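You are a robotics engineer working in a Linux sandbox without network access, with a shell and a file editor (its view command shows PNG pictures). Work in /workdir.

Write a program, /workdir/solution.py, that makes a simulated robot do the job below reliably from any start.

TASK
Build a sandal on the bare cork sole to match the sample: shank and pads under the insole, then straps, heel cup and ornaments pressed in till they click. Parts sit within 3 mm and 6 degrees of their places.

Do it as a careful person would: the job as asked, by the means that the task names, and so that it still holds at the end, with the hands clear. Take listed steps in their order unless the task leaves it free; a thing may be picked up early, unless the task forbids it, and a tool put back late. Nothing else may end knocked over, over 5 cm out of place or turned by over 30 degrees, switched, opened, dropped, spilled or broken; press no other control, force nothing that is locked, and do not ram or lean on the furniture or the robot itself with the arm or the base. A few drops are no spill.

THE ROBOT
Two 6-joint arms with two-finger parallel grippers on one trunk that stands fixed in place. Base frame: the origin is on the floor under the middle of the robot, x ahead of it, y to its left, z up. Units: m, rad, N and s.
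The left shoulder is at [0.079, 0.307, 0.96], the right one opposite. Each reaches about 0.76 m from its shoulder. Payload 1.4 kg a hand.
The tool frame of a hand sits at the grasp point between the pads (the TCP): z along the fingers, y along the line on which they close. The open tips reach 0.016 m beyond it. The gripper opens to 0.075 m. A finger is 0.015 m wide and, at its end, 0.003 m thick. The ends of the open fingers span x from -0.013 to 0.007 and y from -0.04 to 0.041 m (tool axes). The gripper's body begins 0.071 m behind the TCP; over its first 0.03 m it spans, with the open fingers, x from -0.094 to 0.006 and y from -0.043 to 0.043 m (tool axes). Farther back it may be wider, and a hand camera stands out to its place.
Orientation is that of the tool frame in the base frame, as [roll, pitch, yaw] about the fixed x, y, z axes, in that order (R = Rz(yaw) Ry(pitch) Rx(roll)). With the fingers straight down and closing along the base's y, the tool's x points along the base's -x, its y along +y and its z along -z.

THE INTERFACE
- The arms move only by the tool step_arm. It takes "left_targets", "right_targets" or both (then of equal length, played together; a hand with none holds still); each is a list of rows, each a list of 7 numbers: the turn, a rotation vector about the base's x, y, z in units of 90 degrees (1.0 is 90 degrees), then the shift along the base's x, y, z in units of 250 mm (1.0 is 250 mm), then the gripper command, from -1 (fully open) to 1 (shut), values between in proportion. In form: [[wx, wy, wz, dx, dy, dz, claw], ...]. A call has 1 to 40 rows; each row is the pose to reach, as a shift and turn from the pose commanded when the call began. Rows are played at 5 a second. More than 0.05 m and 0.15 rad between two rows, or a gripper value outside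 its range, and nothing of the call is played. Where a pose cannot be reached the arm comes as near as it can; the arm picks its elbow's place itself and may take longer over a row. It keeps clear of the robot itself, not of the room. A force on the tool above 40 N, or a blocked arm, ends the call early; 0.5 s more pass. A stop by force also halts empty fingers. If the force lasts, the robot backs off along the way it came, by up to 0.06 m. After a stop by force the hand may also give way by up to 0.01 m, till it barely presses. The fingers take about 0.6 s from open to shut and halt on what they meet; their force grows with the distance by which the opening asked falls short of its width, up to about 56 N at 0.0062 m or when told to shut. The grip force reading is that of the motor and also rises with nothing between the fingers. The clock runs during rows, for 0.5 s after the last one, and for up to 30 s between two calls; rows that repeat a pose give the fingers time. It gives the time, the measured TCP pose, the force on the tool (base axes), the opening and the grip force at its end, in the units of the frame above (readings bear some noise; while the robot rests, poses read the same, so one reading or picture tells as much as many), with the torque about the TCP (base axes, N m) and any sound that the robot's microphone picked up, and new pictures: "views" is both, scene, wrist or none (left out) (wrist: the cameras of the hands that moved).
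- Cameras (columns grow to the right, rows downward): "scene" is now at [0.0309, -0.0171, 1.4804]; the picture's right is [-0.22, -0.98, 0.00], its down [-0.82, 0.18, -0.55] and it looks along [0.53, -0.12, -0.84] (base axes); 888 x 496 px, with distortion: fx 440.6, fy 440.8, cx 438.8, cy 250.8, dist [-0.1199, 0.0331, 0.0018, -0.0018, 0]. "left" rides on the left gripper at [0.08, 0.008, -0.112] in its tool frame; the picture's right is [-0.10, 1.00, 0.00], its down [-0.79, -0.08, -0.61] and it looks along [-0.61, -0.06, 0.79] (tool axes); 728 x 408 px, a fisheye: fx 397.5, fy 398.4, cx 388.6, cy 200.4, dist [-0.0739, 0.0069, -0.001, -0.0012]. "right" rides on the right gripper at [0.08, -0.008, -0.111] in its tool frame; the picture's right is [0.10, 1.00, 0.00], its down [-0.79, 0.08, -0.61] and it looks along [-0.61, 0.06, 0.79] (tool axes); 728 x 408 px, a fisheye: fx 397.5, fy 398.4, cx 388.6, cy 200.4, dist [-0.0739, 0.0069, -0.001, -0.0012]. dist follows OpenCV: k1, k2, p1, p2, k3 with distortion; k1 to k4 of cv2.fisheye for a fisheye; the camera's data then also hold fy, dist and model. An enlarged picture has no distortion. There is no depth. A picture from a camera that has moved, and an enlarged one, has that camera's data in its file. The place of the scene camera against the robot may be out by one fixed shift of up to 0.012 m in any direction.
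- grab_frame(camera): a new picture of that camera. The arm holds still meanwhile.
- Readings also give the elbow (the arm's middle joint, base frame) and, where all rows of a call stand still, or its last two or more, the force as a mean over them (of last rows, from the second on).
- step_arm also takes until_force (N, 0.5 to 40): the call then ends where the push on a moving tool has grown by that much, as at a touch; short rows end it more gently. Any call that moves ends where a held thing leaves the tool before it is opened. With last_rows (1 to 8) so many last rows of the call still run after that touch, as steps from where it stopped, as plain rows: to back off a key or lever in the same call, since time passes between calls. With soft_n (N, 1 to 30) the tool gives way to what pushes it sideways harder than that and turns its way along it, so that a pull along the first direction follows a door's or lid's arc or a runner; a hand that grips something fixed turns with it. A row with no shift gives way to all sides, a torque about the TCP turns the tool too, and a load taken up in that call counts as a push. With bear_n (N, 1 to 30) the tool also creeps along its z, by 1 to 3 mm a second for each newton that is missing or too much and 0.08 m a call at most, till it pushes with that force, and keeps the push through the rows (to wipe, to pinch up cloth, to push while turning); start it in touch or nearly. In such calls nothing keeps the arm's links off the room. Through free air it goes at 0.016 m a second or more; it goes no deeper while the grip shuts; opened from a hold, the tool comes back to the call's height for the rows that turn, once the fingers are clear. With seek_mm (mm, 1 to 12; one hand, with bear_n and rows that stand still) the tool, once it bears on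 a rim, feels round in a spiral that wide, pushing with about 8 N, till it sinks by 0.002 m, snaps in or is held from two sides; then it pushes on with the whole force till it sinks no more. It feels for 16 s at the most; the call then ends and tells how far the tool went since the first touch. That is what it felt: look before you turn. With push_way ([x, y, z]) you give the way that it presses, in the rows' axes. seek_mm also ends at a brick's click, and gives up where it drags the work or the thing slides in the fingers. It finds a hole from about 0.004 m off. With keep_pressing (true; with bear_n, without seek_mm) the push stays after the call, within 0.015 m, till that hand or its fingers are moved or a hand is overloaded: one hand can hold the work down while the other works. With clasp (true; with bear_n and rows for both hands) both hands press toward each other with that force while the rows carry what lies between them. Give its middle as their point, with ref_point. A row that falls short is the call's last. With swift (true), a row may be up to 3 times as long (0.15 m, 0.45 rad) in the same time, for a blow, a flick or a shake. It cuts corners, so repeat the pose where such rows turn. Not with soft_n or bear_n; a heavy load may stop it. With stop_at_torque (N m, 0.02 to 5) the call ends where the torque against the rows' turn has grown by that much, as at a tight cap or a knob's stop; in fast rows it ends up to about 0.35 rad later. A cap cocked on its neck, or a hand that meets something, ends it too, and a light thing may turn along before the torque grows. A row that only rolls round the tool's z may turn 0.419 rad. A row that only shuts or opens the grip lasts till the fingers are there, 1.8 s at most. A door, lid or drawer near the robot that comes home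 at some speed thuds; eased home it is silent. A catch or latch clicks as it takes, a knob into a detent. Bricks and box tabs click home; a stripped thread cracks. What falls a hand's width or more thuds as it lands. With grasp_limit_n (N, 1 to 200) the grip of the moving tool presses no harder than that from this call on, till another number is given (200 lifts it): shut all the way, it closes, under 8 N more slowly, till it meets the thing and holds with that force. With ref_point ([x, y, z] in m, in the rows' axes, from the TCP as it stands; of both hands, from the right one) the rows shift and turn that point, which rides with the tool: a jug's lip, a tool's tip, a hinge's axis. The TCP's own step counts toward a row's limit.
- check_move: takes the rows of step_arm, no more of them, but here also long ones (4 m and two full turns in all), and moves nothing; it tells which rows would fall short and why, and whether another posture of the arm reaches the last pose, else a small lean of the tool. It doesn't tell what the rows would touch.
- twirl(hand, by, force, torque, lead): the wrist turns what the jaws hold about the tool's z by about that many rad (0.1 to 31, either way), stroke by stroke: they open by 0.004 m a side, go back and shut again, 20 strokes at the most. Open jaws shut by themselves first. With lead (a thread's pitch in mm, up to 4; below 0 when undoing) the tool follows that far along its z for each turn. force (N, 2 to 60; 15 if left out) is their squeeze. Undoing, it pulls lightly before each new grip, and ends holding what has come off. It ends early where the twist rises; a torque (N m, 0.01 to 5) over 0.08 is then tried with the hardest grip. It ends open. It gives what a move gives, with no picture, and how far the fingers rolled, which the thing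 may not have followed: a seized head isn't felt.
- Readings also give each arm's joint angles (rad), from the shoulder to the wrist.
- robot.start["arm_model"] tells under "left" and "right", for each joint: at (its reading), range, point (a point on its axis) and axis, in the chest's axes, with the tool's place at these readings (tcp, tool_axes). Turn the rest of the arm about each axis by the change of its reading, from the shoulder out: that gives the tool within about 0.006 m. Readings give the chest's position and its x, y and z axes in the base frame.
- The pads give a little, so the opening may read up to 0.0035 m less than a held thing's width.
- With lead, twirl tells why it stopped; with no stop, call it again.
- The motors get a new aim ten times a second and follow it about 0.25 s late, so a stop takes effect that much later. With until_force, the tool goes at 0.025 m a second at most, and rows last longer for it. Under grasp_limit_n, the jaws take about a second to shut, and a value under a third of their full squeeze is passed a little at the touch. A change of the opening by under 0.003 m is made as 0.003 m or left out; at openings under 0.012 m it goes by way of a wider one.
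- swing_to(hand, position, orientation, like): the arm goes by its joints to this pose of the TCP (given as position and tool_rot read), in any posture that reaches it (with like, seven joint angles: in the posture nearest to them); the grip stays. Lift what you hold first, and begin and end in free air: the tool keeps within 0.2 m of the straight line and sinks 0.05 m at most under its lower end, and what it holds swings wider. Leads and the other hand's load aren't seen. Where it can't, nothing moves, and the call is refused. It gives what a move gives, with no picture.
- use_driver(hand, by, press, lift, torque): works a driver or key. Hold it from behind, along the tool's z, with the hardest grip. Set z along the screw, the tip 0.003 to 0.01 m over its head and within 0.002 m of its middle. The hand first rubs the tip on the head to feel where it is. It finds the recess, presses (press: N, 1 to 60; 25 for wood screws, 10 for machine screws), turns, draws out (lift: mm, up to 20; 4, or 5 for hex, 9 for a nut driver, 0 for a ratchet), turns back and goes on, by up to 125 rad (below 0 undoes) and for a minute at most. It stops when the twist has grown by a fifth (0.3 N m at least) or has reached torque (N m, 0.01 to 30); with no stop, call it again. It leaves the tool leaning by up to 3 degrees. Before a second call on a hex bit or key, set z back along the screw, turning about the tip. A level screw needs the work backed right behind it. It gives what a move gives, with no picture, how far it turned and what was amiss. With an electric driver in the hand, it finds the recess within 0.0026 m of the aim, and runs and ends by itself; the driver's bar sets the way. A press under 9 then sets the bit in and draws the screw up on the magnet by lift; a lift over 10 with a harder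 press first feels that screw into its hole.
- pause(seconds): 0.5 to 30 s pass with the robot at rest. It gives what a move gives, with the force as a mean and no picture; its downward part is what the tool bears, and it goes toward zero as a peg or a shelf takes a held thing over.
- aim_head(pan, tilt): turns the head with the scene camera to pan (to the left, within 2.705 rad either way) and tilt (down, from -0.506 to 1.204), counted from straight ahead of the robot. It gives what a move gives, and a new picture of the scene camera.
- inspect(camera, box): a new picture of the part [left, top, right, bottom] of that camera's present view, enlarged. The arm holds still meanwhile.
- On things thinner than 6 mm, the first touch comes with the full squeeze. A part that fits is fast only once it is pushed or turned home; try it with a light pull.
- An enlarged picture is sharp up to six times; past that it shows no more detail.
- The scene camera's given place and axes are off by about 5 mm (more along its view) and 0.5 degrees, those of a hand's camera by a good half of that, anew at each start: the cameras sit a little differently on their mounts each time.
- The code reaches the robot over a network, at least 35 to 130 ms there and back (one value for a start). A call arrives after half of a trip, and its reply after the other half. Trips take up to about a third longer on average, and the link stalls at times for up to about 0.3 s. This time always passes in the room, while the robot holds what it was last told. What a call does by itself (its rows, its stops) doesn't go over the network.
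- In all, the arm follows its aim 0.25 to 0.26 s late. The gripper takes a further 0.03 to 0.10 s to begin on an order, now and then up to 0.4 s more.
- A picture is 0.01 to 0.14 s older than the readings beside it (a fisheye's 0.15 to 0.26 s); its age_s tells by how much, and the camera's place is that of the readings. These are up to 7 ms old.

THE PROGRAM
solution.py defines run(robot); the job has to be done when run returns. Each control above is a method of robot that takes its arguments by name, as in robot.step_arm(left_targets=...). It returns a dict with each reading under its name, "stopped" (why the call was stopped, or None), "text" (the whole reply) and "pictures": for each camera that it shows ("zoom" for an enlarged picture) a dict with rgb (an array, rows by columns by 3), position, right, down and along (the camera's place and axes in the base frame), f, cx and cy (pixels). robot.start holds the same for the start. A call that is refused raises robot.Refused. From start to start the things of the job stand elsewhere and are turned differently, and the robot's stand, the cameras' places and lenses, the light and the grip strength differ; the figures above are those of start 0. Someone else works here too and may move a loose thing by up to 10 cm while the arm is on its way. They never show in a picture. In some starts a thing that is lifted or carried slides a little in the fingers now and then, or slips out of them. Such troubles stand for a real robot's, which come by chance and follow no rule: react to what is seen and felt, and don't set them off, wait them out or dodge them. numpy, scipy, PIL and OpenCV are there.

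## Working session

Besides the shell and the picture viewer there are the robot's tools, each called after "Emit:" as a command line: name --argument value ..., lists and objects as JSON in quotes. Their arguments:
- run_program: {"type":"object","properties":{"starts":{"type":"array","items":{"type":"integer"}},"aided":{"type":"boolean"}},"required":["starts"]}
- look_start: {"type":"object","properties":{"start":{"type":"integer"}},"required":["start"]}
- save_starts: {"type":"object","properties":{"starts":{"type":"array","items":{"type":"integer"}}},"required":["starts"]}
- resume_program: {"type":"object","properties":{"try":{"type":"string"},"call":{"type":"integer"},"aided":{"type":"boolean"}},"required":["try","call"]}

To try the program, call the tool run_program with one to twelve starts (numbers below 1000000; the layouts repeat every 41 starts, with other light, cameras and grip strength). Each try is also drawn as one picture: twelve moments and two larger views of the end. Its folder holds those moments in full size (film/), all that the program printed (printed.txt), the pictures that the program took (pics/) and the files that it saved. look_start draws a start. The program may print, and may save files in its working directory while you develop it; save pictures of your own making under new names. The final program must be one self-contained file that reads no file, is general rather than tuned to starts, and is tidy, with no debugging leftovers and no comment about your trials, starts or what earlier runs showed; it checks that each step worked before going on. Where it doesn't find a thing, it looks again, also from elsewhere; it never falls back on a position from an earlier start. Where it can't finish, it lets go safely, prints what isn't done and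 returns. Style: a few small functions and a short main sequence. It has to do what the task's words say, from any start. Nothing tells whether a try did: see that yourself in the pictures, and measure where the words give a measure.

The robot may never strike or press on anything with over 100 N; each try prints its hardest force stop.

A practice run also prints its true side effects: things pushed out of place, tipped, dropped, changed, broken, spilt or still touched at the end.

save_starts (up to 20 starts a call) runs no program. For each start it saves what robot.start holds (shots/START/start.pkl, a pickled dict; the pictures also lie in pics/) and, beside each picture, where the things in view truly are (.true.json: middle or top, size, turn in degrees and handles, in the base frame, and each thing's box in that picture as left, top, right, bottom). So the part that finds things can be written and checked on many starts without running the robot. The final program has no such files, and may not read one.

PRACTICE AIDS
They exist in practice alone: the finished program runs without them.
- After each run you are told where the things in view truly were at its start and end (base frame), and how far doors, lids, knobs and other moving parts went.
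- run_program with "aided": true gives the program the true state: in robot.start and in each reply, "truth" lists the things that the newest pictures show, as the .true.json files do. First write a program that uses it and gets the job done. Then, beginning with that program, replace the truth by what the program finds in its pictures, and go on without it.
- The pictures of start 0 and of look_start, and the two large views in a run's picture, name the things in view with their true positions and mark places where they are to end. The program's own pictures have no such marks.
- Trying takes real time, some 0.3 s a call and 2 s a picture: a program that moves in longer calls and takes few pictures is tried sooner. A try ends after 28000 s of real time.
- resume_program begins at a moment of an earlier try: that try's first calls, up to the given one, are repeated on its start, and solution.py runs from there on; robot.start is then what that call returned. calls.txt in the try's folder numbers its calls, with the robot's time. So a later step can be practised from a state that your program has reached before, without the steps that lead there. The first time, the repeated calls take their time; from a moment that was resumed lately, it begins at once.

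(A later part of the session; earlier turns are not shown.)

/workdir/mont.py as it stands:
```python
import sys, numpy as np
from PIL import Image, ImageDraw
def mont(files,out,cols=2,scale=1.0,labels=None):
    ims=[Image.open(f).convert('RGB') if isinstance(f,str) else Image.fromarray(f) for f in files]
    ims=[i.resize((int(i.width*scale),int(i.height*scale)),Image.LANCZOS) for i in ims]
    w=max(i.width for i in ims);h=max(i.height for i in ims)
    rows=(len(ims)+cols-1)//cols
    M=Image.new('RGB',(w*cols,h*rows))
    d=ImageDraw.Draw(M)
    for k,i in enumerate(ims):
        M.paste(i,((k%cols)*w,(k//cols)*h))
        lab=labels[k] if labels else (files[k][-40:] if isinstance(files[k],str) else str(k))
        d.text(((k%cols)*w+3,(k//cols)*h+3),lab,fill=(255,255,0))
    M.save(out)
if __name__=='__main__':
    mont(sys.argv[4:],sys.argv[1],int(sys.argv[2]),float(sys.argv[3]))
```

```bash
cd /workdir; cat src/20_models*; cat dev/tsil3.py
```

```text
# ---------------------------------------------------------------- the things, measured in mm

TOP, FLOOR, TAB, STUD_PIN, BUCKLE_PIN = 34.0, 31.1, 9.5, 5.6, 3.9
OUTLINE = curve(np.array([
    (-0.7, -127.8), (-17.9, -122.3), (-26.6, -115.2), (-33.3, -104.1), (-37.2, -87.1), (-39.5, -59.7),
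    (-41.7, -30.8), (-45.9, -1.4), (-48.9, 26.0), (-48.6, 48.6), (-44.4, 71.7), (-37.4, 91.2), (-27.2, 107.4),
    (-15.2, 119.1), (-3.3, 125.3), (8.7, 127.0), (18.4, 125.1), (28.0, 118.5), (37.1, 106.7), (44.6, 89.0),
    (48.3, 68.9), (49.0, 44.9), (45.8, 20.4), (40.3, -9.2), (37.3, -34.7), (37.0, -63.7), (35.6, -88.6),
    (31.9, -104.3), (25.2, -115.3), (16.5, -122.4), (-0.7, -127.8)]), 91)[:-1]
SLOTS = {"heel cup": (-0.78, -82.0, 32.23, 10), "instep strap": (-2.0, -22.5, 34.94, 20),
         "wide strap": (-1.6, 29.7, 41.95, 28), "toe strap": (2.39, 73.8, 39.95, 12)}
POCKETS = {"shank": (oblong(14, 90), -1.62, -17.57, 6), "heel pad": (circle(17.85, n=32), -0.61, -90.86, 9),
           "forefoot pad": (oblong(52, 30, r=12), 0.38, 53.74, 9)}
PADS = {"heel pad": BLUE, "forefoot pad": GREEN}
ARCHES = {
    "toe strap": [(40.0, 9.5), (38.9, 16.3), (35.6, 22.1), (29.9, 27.0), (21.6, 30.7), (11.6, 33.1), (0, 34.0)],
    "wide strap": [(42.0, 9.5), (40.8, 23.1), (37.6, 33.5), (32.2, 41.7), (24.2, 47.5), (13.7, 50.6), (0, 51.8)],
    "instep strap": [(35.0, 9.5), (34.3, 29.3), (32.0, 46.4), (28.1, 59.8), (25.6, 64.7), (22.5, 68.6),
                     (18.7, 71.2), (14.2, 72.9), (0, 74.0)]}
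STITCHES = {"toe strap": (24, 4.44), "wide strap": (31, 4.37), "instep strap": (37, 4.22)}
CUP_MIDDLE = 24
CUP_WALL = [(32.7, 46.9, 27.7), (31.9, 37.1, 37.0), (30.5, 27.8, 43.7), (28.0, 19.4, 48.6), (23.3, 11.6, 52.6),
            (16.2, 5.1, 55.4), (7.4, 1.3, 56.9), (0, -0.1, 57.3)]


def mirrored(half):
    half = np.array(half, float)
    other = half[-2::-1].copy()
    other[:, 0] *= -1
    return np.r_[half, other]


def inset(by, from_slots):
    """The sole's outline drawn in by so much, with a notch where a slot comes near."""
    line = OUTLINE + by * loop_normals(OUTLINE)
    for x, y, half, width in SLOTS.values():
        ends = y + np.array([-1, 1]) * (width / 2 + 3 + from_slots)
        for side, end in itertools.product((-1, 1), ends):
            after = np.roll(line, -1, 0)
            i = np.flatnonzero(((line[:, 1] > end) != (after[:, 1] > end)) & (line[:, 0] * side > 0))[0]
            cuts = [line[i] + (after[i] - line[i]) * (end + d - line[i, 1]) / (after[i, 1] - line[i, 1])
                    for d in (0.01 * side, -0.01 * side)]
            if abs(cuts[0][0] - x) > half - 2 - from_slots:
                line = np.insert(line, i + 1, cuts, axis=0)
        beside = (line[:, 1] > ends[0]) & (line[:, 1] < ends[1])
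        line[beside, 0] = x + np.clip(line[beside, 0] - x, 2 + from_slots - half, half - 2 - from_slots)
    return line


def sole_faces():
    slots = [oblong(10.8, 3.8, -0.75, -122.4)]
    slots += [oblong(3.8, width + 0.8, x + side * half, y) for x, y, half, width in SLOTS.values() for side in (-1, 1)]
    pockets = [(shape * (1 + 1.15 / np.ptp(shape, axis=0)) + [x, y], FLOOR - depth)
               for shape, x, y, depth in POCKETS.values()]
    recess = inset(8.6, 0)
    faces = prism(OUTLINE, 0, 5.1, BLACK, False) + prism(OUTLINE, 5.1, 31, CORK, False)
    faces += prism(OUTLINE, 31, TOP, LEATHER, False) + flat(OUTLINE, TOP, LEATHER, [recess] + slots)
    faces += pit(recess, FLOOR, TOP, SHADE) + flat(recess, FLOOR, CORK, [shape for shape, _ in pockets])
    for slot in slots:
        faces += pit(slot, 24, TOP, SHADE) + flat(slot, 24, SHADE)
    for shape, low in pockets:
        faces += pit(shape, low, FLOOR, PIT) + flat(shape, low, PIT)
    return faces


def pad_faces(name, scale=1.0):
    shape, depth = scale * POCKETS[name][0], POCKETS[name][3]
    profile = ((0.9, 0), (0, 0.9), (0, depth - 0.9), (0.9, depth))
    return loft([level(shape - by * loop_normals(shape), z) for by, z in profile], PADS[name])


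def tab_faces(width, x, y=0.0, angle=0.0):
    rings = [level(oblong(1.2, width - 2.8), 0), level(oblong(3, width), 2), level(oblong(3, width), TAB - 0.001)]
    return moved(loft(rings, LEATHER), pose(turn(2, angle), [x * MM, y * MM, 0]))


def arch_of(name):
    line = curve(mirrored(ARCHES[name]), 2 * len(mirrored(ARCHES[name])) - 1)
    normals = normals_of(line)
    normals[[0, -1]] = (1, 0), (-1, 0)
    return line, normals


def strap_faces(name):
    width, (line, normals) = SLOTS[name][3], arch_of(name)
    rings = [[(x + i * nx * 1.48, j * (width / 2 + 2.95), z + i * nz * 1.48) for i, j in oblong(2, 2)]
             for (x, z), (nx, nz) in zip(line, normals)]
    return loft(rings, LEATHER) + tab_faces(width, line[0, 0]) + tab_faces(width, -line[0, 0])


def stitch_faces(name):
    (count, pitch), line = STITCHES[name], curve(mirrored(ARCHES[name]), 400)
    line += 1.55 * normals_of(line)
    run = np.r_[0, np.cumsum(np.linalg.norm(np.diff(line, axis=0), axis=1))]
    along, across = oblong(2.5, 0.9).T
    at = run[-1] / 2 + pitch * (np.arange(count)[:, None] - (count - 1) / 2) + along
    return [(THREAD, [np.c_[x, side * (SLOTS[name][3] / 2 + 0.8) - across, z]])
            for x, z in zip(*(np.interp(at, run, v) for v in line.T)) for side in (-1, 1)]


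def cup_faces():
    wall = curve(mirrored(CUP_WALL), 29)
    rings = [[(*(point[:2] + i * normal * 1.37), z) for i, z in ((1, TAB), (-1, TAB), (-1, point[2]), (1, point[2]))]
             for point, normal in zip(wall, normals_of(wall))]
    return loft(rings, LEATHER) + tab_faces(10, 32.23, 40.5) + tab_faces(10, -32.23, 40.5) + tab_faces(10, 0, 0, np.pi / 2)


def stud_faces(radius, dome, pin, material, wall):
    cap = [(dome * np.cos(a), 10.66 + 4 * np.sin(a)) for a in np.radians([0, 25, 50, 72])]
    body = lathe([(radius, STUD_PIN), (radius, 10.65)] + cap, material)
    return ([(wall, loops) for _, loops in body[:24]] + body[24:]
            + lathe([(pin - 1.05, 0), (pin, 1.7), (pin, STUD_PIN - 0.001)], wall, 12))


def buckle_faces():
    half = mirrored([(25.4, 0), (24.5, 5.4), (21.6, 8.55), (16.0, 11.0), (9.6, 12.0), (0, 10.85)])
    line = curve(np.r_[half, -half[1:]], 41)[:-1]
    section = mirrored([(2.26, 0), (2.43, 0.75), (2.1, 2.2), (1.2, 3.2), (0, 3.5)])

    def swept(profile):
        plan = line[:, None] + profile[:, :1] * loop_normals(line)[:, None]
        rings = np.dstack([plan, 3.8 + profile[:, 1] - 4.1 * (plan[..., 0] / 25) ** 2])
        return loft(np.r_[rings, rings[:1]], GOLD, False)

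    underside = [face for face in swept(np.array([(2.26, -0.05), (-4.3, -0.05)])) if area_vector(face[1][0])[2] < 0]
    faces = swept(section) + underside + prism(oblong(21.65, 10.8), BUCKLE_PIN, 6.3, GOLD)
    faces += prism(oblong(6.9, 18), BUCKLE_PIN + 0.1, 6.55, GOLD)
    faces += sum((flat(oblong(20, 2.4, 0, y, 1.1, 2), 6.6, STEEL) for y in (-3.73, 0, 3.73)), [])
    pin = [(0.1, 0), (1.35, 1.3), (0.85, 1.35), (0.85, BUCKLE_PIN - 0.01)]
    return faces + lathe(pin, STEEL, 8, -7) + lathe(pin, STEEL, 8, 7)


def stand_faces():
    posts = prism(circle(6, 0, 7, 12), 6.01, 18, WOOD) + prism(circle(5, 0, 45, 12), 6.01, 18, WOOD)
    return prism(oblong(50, 150), 0, 6, WOOD) + prism(oblong(18, 64, 0, -38), 6.01, 18, WOOD) + posts


def sign_faces():
    card = np.array([(-19.5, -45, 2), (-1.1, -45, 48), (-1.1, 45, 48), (-19.5, 45, 2)])
    return loft([[(-20, y, 0), (20, y, 0), (0, y, 50)] for y in (-48, 48)], WOOD) + [(CARD, [card])]


def seat(x, y, z):
    return shift(x * MM, y * MM, z * MM)


def on_strap(name, pin):
    return SEATS[name] @ seat(0, 0, ARCHES[name][-1][1] + 1.5 - pin)


SEATS = {name: seat(x, y, FLOOR - depth) for name, (_, x, y, depth) in POCKETS.items()}
SEATS["insole"] = seat(0, 0, FLOOR)
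SEATS.update({name: seat(*SLOTS[name][:2], TOP - TAB) for name in ARCHES})
SEATS["heel cup"] = seat(-0.77, -122.4, TOP - TAB)
CARRIERS = {"small stud": "toe strap", "buckle": "wide strap", "large stud": "instep strap"}
INLAYS, UPPERS = (*POCKETS, "insole"), (*ARCHES, "heel cup")
PINS = {"small stud": STUD_PIN, "buckle": BUCKLE_PIN, "large stud": STUD_PIN}
SEATS.update({name: on_strap(strap, PINS[name]) for name, strap in CARRIERS.items()})

FACES = {"shank": prism(POCKETS["shank"][0], 0, 6, STEEL), **{name: pad_faces(name) for name in PADS}}
FACES.update({name: strap_faces(name) for name in ARCHES})
FACES.update({
    "sole": sole_faces(), "insole": prism(inset(9.6, 1), 0, 4, BEIGE), "heel cup": cup_faces(), "buckle": buckle_faces(),
    "small stud": stud_faces(7, 5.1, 2.1, GOLD, GOLD), "large stud": stud_faces(11, 8, 3, SILVER, MIRROR),
    "stand": stand_faces(), "block": prism(oblong(50, 30), 0, 12, WOOD), "rest": prism(oblong(30, 220), 0, 14, WOOD),
    "sign": sign_faces()})


@functools.lru_cache(maxsize=20)
def sandal(parts):
    """The sole with these parts in their places."""
    shown = [name for name in parts if name not in POCKETS or "insole" not in parts]
    return Solid(FACES["sole"] + [face for name in shown for face in moved(FACES[name], SEATS[name])])


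FACES["sample"] = [(m, [loop[::-1] * [-1, 1, 1] for loop in loops]) for m, loops in sandal(tuple(SEATS)).faces]
SOLIDS = {name: Solid(faces) for name, faces in FACES.items()}
CLOSE_UP = {**SOLIDS, **{name: Solid(FACES[name] + stitch_faces(name)) for name in ARCHES},
            **{name: Solid(pad_faces(name, 0.982)) for name in PADS},
            **{name: Solid(moved(FACES[name], 0.994 * np.eye(4))) for name in ("small stud", "large stud")}}

FINGER_RINGS = [(16, 4.2, -3.8, 0.1, 1.8), (15.5, 6, -5.4, 0.1, 2.7), (2, 6, -17.7, 0.1, 5.2), (-11.4, 6.1, -29.9, 0.9, 7.6),
                (-24.3, 6.2, -41, 1.6, 12.9), (-47.6, 6.3, -63, 3, 22.6), (-62, 6.4, -90, 3.6, 25)]
PLATE = Solid(loft([level(oblong(62, 62, 131, 826), y)[:, [0, 2, 1]] for y in range(-460, 461, 40)], FINGER))


def tips(opening):
    """Corners of the pads' ends in the tool frame; they reach a little beyond what shows of the fingers."""
    return np.array([(x, y * (opening / 2 + 3), 17.2) for x in (-7.7, 7.7) for y in (-1, 1)]) * MM


@functools.lru_cache(maxsize=40)
def fingers(opening):
    """Both fingers and the gripper's body in the tool frame, at this opening in mm."""
    faces = prism(oblong(100, 86, -44), -90, -63, FINGER)
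    for side in (-1, 1):
        faces += loft([[(x, side * (opening / 2 + y), z)
                        for x, y in ((front, inner), (front, outer), (back, min(outer, inner + 3)), (back, inner))]
                       for z, front, back, inner, outer in FINGER_RINGS], FINGER)
    return Solid(faces)
import sys,pickle,time,glob,re; sys.path[:0]=['/workdir','/workdir/dev']
from sol import *
from mont import mont
from multiprocessing import Pool
np.set_printoptions(precision=1,suppress=True,linewidth=200)
name='large stud'; solid=SOLIDS[name]; GLARE=Solid([(TABLE,l) for _,l in solid.faces])
def draw(p,s,T,others):
    o=Outline(p,s,T,others,700); im=(255*(p.rgb/255.)**.7).astype(np.uint8); off,pw=o.measure(p,3)
    for x,u,b in zip(o.pixels,off,pw): cv2.circle(im,tuple((x*16).astype(int)),16,(0,255,0) if abs(u)<1.5 and b>.3 else (255,0,255),-1,cv2.LINE_AA,4)
    return cv2.resize(im,(300,300),interpolation=cv2.INTER_AREA)
def fitted(picture,solid,T,others,far,reach=.008):
    eye=picture.T[:3,3]; rocks=T[2,2]<.95
    height, roll = (0.002, 0.1 if rocks else 0.012)
    weights, own = np.array([reach, reach, 2 * height]) ** -2, middle_of(name, T)
    ray = middle_of(name, swung(picture, solid, T, reach, others[-1:])) - eye
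    start = shift(eye + far * ray * ((weights * ray) @ (own - eye)) / ((weights * ray) @ ray) - own) @ T
    prior = belief(T, shift(own), [0.01, 0.01, height, roll, roll, 0.1])
    return Fit([(picture, others)], solid, T, prior, reaches(picture, T, 3.5, 5), start)
def one(d):
    try: L=pickle.load(open(d+'/log.pkl','rb')); F=pickle.load(open(d+'/fits.pkl','rb'))
    except Exception: return []
    out=[]
    for n,what,pd,T1,T0,tool,width in F:
        if what==name and np.linalg.norm(pd['T'][:3,3]-T0[:3,3])<.2 and pd['f']>900:
            z=L[n]['pictures']['zoom']
            if 'jpg' not in z: continue
            p=Picture(dict(z,rgb=cv2.imdecode(z['jpg'],1)),pd['T']); others=[(fingers(round(width,1)),tool)]
            a=best_fit(fitted(p,solid,T0,others,far) for far in (1,.96,1.04,.92,1.08))
            b=best_fit(fitted(p,GLARE,T0,others,far) for far in (1,.96,1.04,.92,1.08))
            ray=unit(middle_of(name,a.T)-p.T[:3,3]); dd=middle_of(name,b.T)-middle_of(name,a.T)
            out.append((d[-12:],n,a.quality,b.quality,dd@ray*1e3,np.linalg.norm(np.cross(dd,ray))*1e3,np.degrees(np.arcsin(-ray[2])),tilt_of(T0),draw(p,solid,a.T,others),draw(p,GLARE,b.T,others)))
    return out
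if __name__=='__main__':
    R=sum(Pool(2).map(one,sorted(glob.glob('/workdir/runs/08[0-6]*')+glob.glob('/workdir/runs/09*'))),[]); R.sort(key=lambda r:r[2])
    pickle.dump(R,open('/tmp/sil3.pkl','wb')); print(len(R))
    for r in R[:36]+R[36::8]: print(r[0],r[1],' '.join(f'{v:.2f}' for v in r[2:4]),np.array(r[4:8]))
    mont([r[9] for r in R[:24]],'/tmp/m2.png',6,0.72)
```

```bash
cd /workdir; cat src/80_work*; cat src/90_main*
```

```text
# ---------------------------------------------------------------- taking and putting down

SQUEEZE = {"insole": 20, "heel pad": 20, "forefoot pad": 20}
SMALL = ("heel pad", "forefoot pad", *CARRIERS)


def approach(bench, name, plan):
    """Brings a hand close to the part and sees exactly where that lies. Gives the hand, the grasp and the tool's pose.
    A part that seems out of reach at the first look, which is from afar, gets a closer one."""
    last = None
    for looks, habit in enumerate((1, 4, 20, 40, 80, 80)):
        with contextlib.suppress(Trouble if looks == 1 else ()):
            hand, grasp, tool = plan.choose(bench.poses[name], bench.room(name), habit)
            off = gap(backed(tool, STANDOFF), hand.tool)
            if hand is last and np.linalg.norm(off[:3]) < 0.006 and np.linalg.norm(off[3:]) < 0.06:
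                return hand, grasp, tool
        hand.opening = grasp.opening if hand is last else max(grasp.opening, 60)
        hovers, play = hand.inverse(np.array([backed(tool, by) for by in (STANDOFF, 0.05, 0.07, 0.09)]))
        clear = (play > 0.03) & (bench.room().clearance(hand, hovers, hand_balls(hand.opening))[0] > 0.01)
        hand.tried = hovers[:1]
        bench.travel(hand, hovers[0 if hand is last else np.flatnonzero(clear).max(initial=0)])
        watch(bench, hand, name, 0.008 if hand is last else 0.025, wide=hand is not last)
        last = hand
    raise Trouble(f"the hand does not get to the {name}")


def held_points(hand):
    return apply(hand.tool @ hand.hold, few(SOLIDS[hand.held].points))


def check_hold(bench, hand, picture=None, spread=(0.001, 0.0003, 0.001, 0.01, 0.03, 0.01)):
    """Measures how the part sits between the fingers, where it may have slid. A small part's range takes a close look."""
    name, tool, wide = hand.held, hand.tool, picture is not None
    picture, solid = picture or hand.look(held_points(hand)), (CLOSE_UP if hand.grasp.final else SOLIDS)[name]
    T, others, pads = tool @ hand.hold, bench.in_view(hand, name), tool @ shift(0, 0, 0.012)

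    def fits():
        slack = belief(T, pads, (0.004, 0.0005, 0.004, 0.04, 0.15, 0.04))
        rough = (Fit([(picture, others)], SOLIDS[name], T, slack, reaches(picture, tool, 5),
                     swung(picture, SOLIDS[name], T, reach, others[-1:])).T for reach in (0.002, 0.012))
        for guess in itertools.chain([T], rough):
            yield Fit([(picture, others)], solid, guess, belief(guess, pads, spread), reaches(picture, tool, 2), count=800)
        for lean in (0, -0.25, 0.25) if name in STUDS and not wide else ():
            guess = turned(name, T, Rotation.from_rotvec(lean * tool[:3, 0]).as_matrix())
            slack = belief(guess, pose(tool[:3, :3], middle_of(name, T)), (0.002, 0.001, 0.002, 0.1, 0.1, 0.1))
            steps = np.r_[reaches(picture, tool, 3)[:2], reaches(picture, tool, 2)]
            yield Fit([(picture, others)], solid, guess, slack, steps, count=800)

    fit = best_fit(fits(), 0.93 if name in STUDS and not wide else 0.85)
    trace("hold " + name, hand, picture, solid, fit, T, others)
    if doubtful(hand, name, fit, 0.75 if name == "shank" and not wide and not hand.failed else 0.4):
        raise Trouble(f"the {name} is not held as it should be")
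    step, ray = middle_of(name, fit.T) - middle_of(name, T), unit(middle_of(name, T) - picture.T[:3, 3])
    slid = np.ptp(picture.pixels(apply(np.array([fit.T, T]), solid.points)), axis=0).max() / picture.scale(T[:3, 3])
    steady = wide and name in ("shank", *SMALL) and slid < 0.9 * MM
    hand.hold = inv(tool) @ (shift(step - ray * (ray @ step)) @ T if steady else fit.T)
    if wide and name in SMALL and not steady:
        check_hold(bench, hand, spread=(0.004, 0.0005, 0.004, 0.04, 0.1, 0.04))


def feel(hand, name, T, tool):
    """The shift from where a part seems to lie to where it is felt: on its top, or for a stud on the table beside it."""
    ray = unit(middle_of(name, T) - (hand.tool @ hand.mount)[:3, 3])
    opening, height = (hand.opening, TABLE_Z + lowest(name, T)) if name in STUDS else (0, top_of(name, T)[2])
    hand.grip(opening)
    touch = raised(tool, height - apply(tool, tips(0))[:, 2].min())
    hand.reach(backed(raised(touch, 0.007), 0.015), raised(touch, 0.007))
    hand.reach(raised(touch, -0.005), free=False)
    rise = np.clip((hand.tool - touch)[2, 3], -0.006, 0.006)
    trace("felt", name, gap(hand.tool, touch)[:3] * 1000, hand.reading("ft_force"))
    hand.reach(raised(touch, rise + 0.006))
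    return shift(rise * np.r_[ray[2] * ray[:2], 1])


def pick(bench, name, plan):
    hand, grasp, tool = approach(bench, name, plan)
    T, hand.opening = bench.poses[name], grasp.opening
    tilted = perched(name, T) or name not in STUDS and T[2, 2] < 0.99
    if tilted or name in UPPERS or name == "shank" and not grasp.final:
        hand.reach(backed(tool, 0.02), tool)
    else:
        tool = feel(hand, name, T, tool) @ tool
        hand.grip(grasp.opening)
        hand.reach(tool)
    for slack, above in zip(np.linspace(1, 1.5, 6) * MM, np.array([8, 5, 3, 3, 3, 3]) * MM):
        off = gap(tool, hand.tool)
        trace("at grasp", off * 1000)
        if -0.6 < off[2] / slack < 1.1 and np.linalg.norm(off[:3]) < 2.2 * slack:
            break
        if off[2] < -above:
            hand.reach(raised(hand.tool, 0.02))
            raise Trouble("something is in the way of the fingers")
        hand.reach(tool)
    hand.held, hand.grasp, hand.origin = name, grasp, hand.tool
    hand.hold = shift((inv(hand.tool) @ tool)[:3, 3] * [1, 0, 1]) @ inv(grasp.T)
    del bench.poses[name]
    hand.grip(0, grasp_limit_n=SQUEEZE.get(name, 30))
    trace("gripped", name, hand.width, grasp.width, hand.reading("finger_force"))
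    if hand.width < 0.4 * grasp.width - 1:
        raise Trouble(f"the fingers missed the {name}")
    hand.reach(raised(tool, 0.025))
    check_hold(bench, hand, spread=(0.001, 0.0005, 0.001, *[0.02 if name in PADS else 0.04] * 3))
    return hand


def let_go(hand):
    """Opens the fingers and draws them back; gives the pose at which the part was left."""
    T, tool = hand.tool @ hand.hold, hand.tool
    hand.push(tool, T[:3, 3], 0 * UP, 1)
    hand.grip(max(hand.grasp.opening, 13))
    hand.held = None
    hand.reach(tool @ shift(0.008 * hand.grasp.away), tool @ shift(0.025 * hand.grasp.away))
    return T


def put_down(bench, hand, goal):
    name = hand.held
    bench.travel(hand, hand.inverse(raised(goal, 0.02) @ inv(hand.hold))[0])
    with contextlib.suppress(Trouble):
        check_hold(bench, hand)
    hand.reach(raised(goal, 0.005) @ inv(hand.hold), raised(goal, -0.003) @ inv(hand.hold), free=False)
    trace("put down", gap(hand.tool @ hand.hold, goal) * 1000)
    bench.poses[name] = settled(name, let_go(hand))
    bench.strayed |= {name} & set(CARRIERS)


def put_back(bench, hand):
    """Takes what the hand still holds to where it came from."""
    hand.grip(0)
    if hand.width > 1:
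        hand.reach(raised(hand.tool, 0.015))
        bench.travel(hand, hand.inverse(raised(hand.origin, 0.02))[0])
        hand.reach(raised(hand.origin, 0.006), hand.origin, free=False)


def empty(bench, hand, seated):
    """Frees a hand after a mishap; its part is put back unless it is seated."""
    if not seated:
        with contextlib.suppress(*MISHAPS):
            put_back(bench, hand)
    bench.poses[hand.held] = hand.tool @ hand.hold
    with contextlib.suppress(*MISHAPS):
        let_go(hand)
    hand.held = None


# ---------------------------------------------------------------- the job

def locate(bench, name, last=None, tries=0, overall=True):
    """Finds a thing: close to where it was last, then from the head, then all over the table with the hands' cameras."""
    grid = [np.r_[bench.table[0] + (x, y), TABLE_Z] for y in np.linspace(0.14, 1.06, 6) for x in (0.1, 0.3)]
    hint = bench.poses.get(SUPPORTS.get(name, ("stand",))[0], np.eye(4)) if last is None else last
    near = np.r_[np.clip(hint[:2, 3], bench.table[0] + 0.05, bench.table[1] - 0.05), TABLE_Z]
    closer = [functools.partial(scan, bench, near, slant + 0.01 * tries) for slant in (0, 0.2, 0.4) if last is not None]
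    grid.sort(key=lambda spot: np.linalg.norm(spot - near))
    wider = [functools.partial(scan, bench, spot, 0.01 * tries) for spot in grid]
    for look in closer[:1] + [functools.partial(survey, bench)] * overall + closer[1:] + wider:
        if name not in bench.poses:
            look()
    if name not in bench.poses:
        raise Missing(f"the {name} is nowhere to be seen")


def recover(bench, name, T, within, slack):
    """Coaxes an inlay that was seen at T into its hollow, if it is no farther than this from there; tells whether it did."""
    seat_pose = bench.poses["sole"] @ SEATS[name]
    twin = min(twins_of(name), key=lambda twin: np.linalg.norm(gap(T, seat_pose @ twin)))
    if name not in INLAYS or unseated(name, T, seat_pose @ twin) > within:
        return False
    hand, bench.poses[name] = min(bench.hands, key=lambda hand: np.linalg.norm(hand.base - T[:3, 3])), T
    hand.opening, tool = 0, fingertip_at(bench, hand, name, top_of(name, T), 0)
    bench.travel(hand, hand.inverse(raised(tool, 0.025))[0])
    coax(bench, hand, name, T, twin, slack)
    return True


def attempt(bench, name, last, tries):
    """One try at a part that was last seen in this pose against the sole."""
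    if "sole" in bench.strayed:
        survey(bench)
        bench.strayed.remove("sole")
    last = None if last is None else bench.poses["sole"] @ last
    if tries % 2 and last is not None and recover(bench, name, last, 0.02, 0.2 * (tries - 1) * MM):
        return
    locate(bench, name, last, tries, overall=tries % 3 != 2)
    if not (tries and recover(bench, name, bench.poses[name], 0.008 if name == "insole" else 0.003, 0.2 * tries * MM)):
        install(bench, name)


def build(bench, name):
    """Installs one part, and starts on it afresh after any mishap."""
    last, before = None, len(bench.rig.clicks)
    for hand in bench.hands:
        hand.tried, hand.failed = [], []
    for tries in range(14):
        try:
            return attempt(bench, name, last, tries)
        except MISHAPS as trouble:
            print(f"{name}: {trouble}")
            trace("TROUBLE", trouble)
            if isinstance(trouble, Missing) and tries > 3:
                break
        clicked = name not in INLAYS and bench.rig.clicked(before)
        for hand in bench.hands:
            hand.tried, hand.failed = [], [*hand.failed, *hand.tried]
            if hand.held:
                empty(bench, hand, clicked)
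        if clicked:
            return
        last = inv(bench.poses["sole"]) @ bench.poses.pop(name) if name in bench.poses else last
        bench.strayed.add(name)
    raise Trouble(f"the {name} could not be fitted")


def secure(bench):
    """Presses the ornaments, and their straps with them, once more if a part was heard to come loose."""
    for name, hand in itertools.product(CARRIERS, bench.hands):
        if sum(bench.rig.clicks) < len(UPPERS) + len(CARRIERS):
            with contextlib.suppress(Trouble):
                press_home(bench, hand, name)
    if sum(bench.rig.clicks) < len(UPPERS) + len(CARRIERS):
        print("A part came loose again and could not be pressed home.")


def prepare(bench):
    """Learns where the table and all things are, and where the hands truly are."""
    for hand in bench.hands:
        hand.synchronise()
    for last_try in (False, False, True):
        with contextlib.suppress(() if last_try else MISHAPS):
            survey(bench)
            locate(bench, "sole")
            calibrate(bench)
            break
    for name in wanted(bench):
        with contextlib.suppress(Trouble):
            locate(bench, name, overall=False)


def run(robot):
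    bench = Bench(robot)
    try:
        prepare(bench)
        for name in SEATS:
            build(bench, name)
            bench.built += (name,)
            bench.poses.pop(name, None)
            trace("built", name)
        secure(bench)
    except MISHAPS as trouble:
        print(f"Stopped: {trouble}. Not fitted: {', '.join(loose(bench))}.")
    for hand in bench.hands:
        with contextlib.suppress(*MISHAPS):
            bench.park(hand)
```

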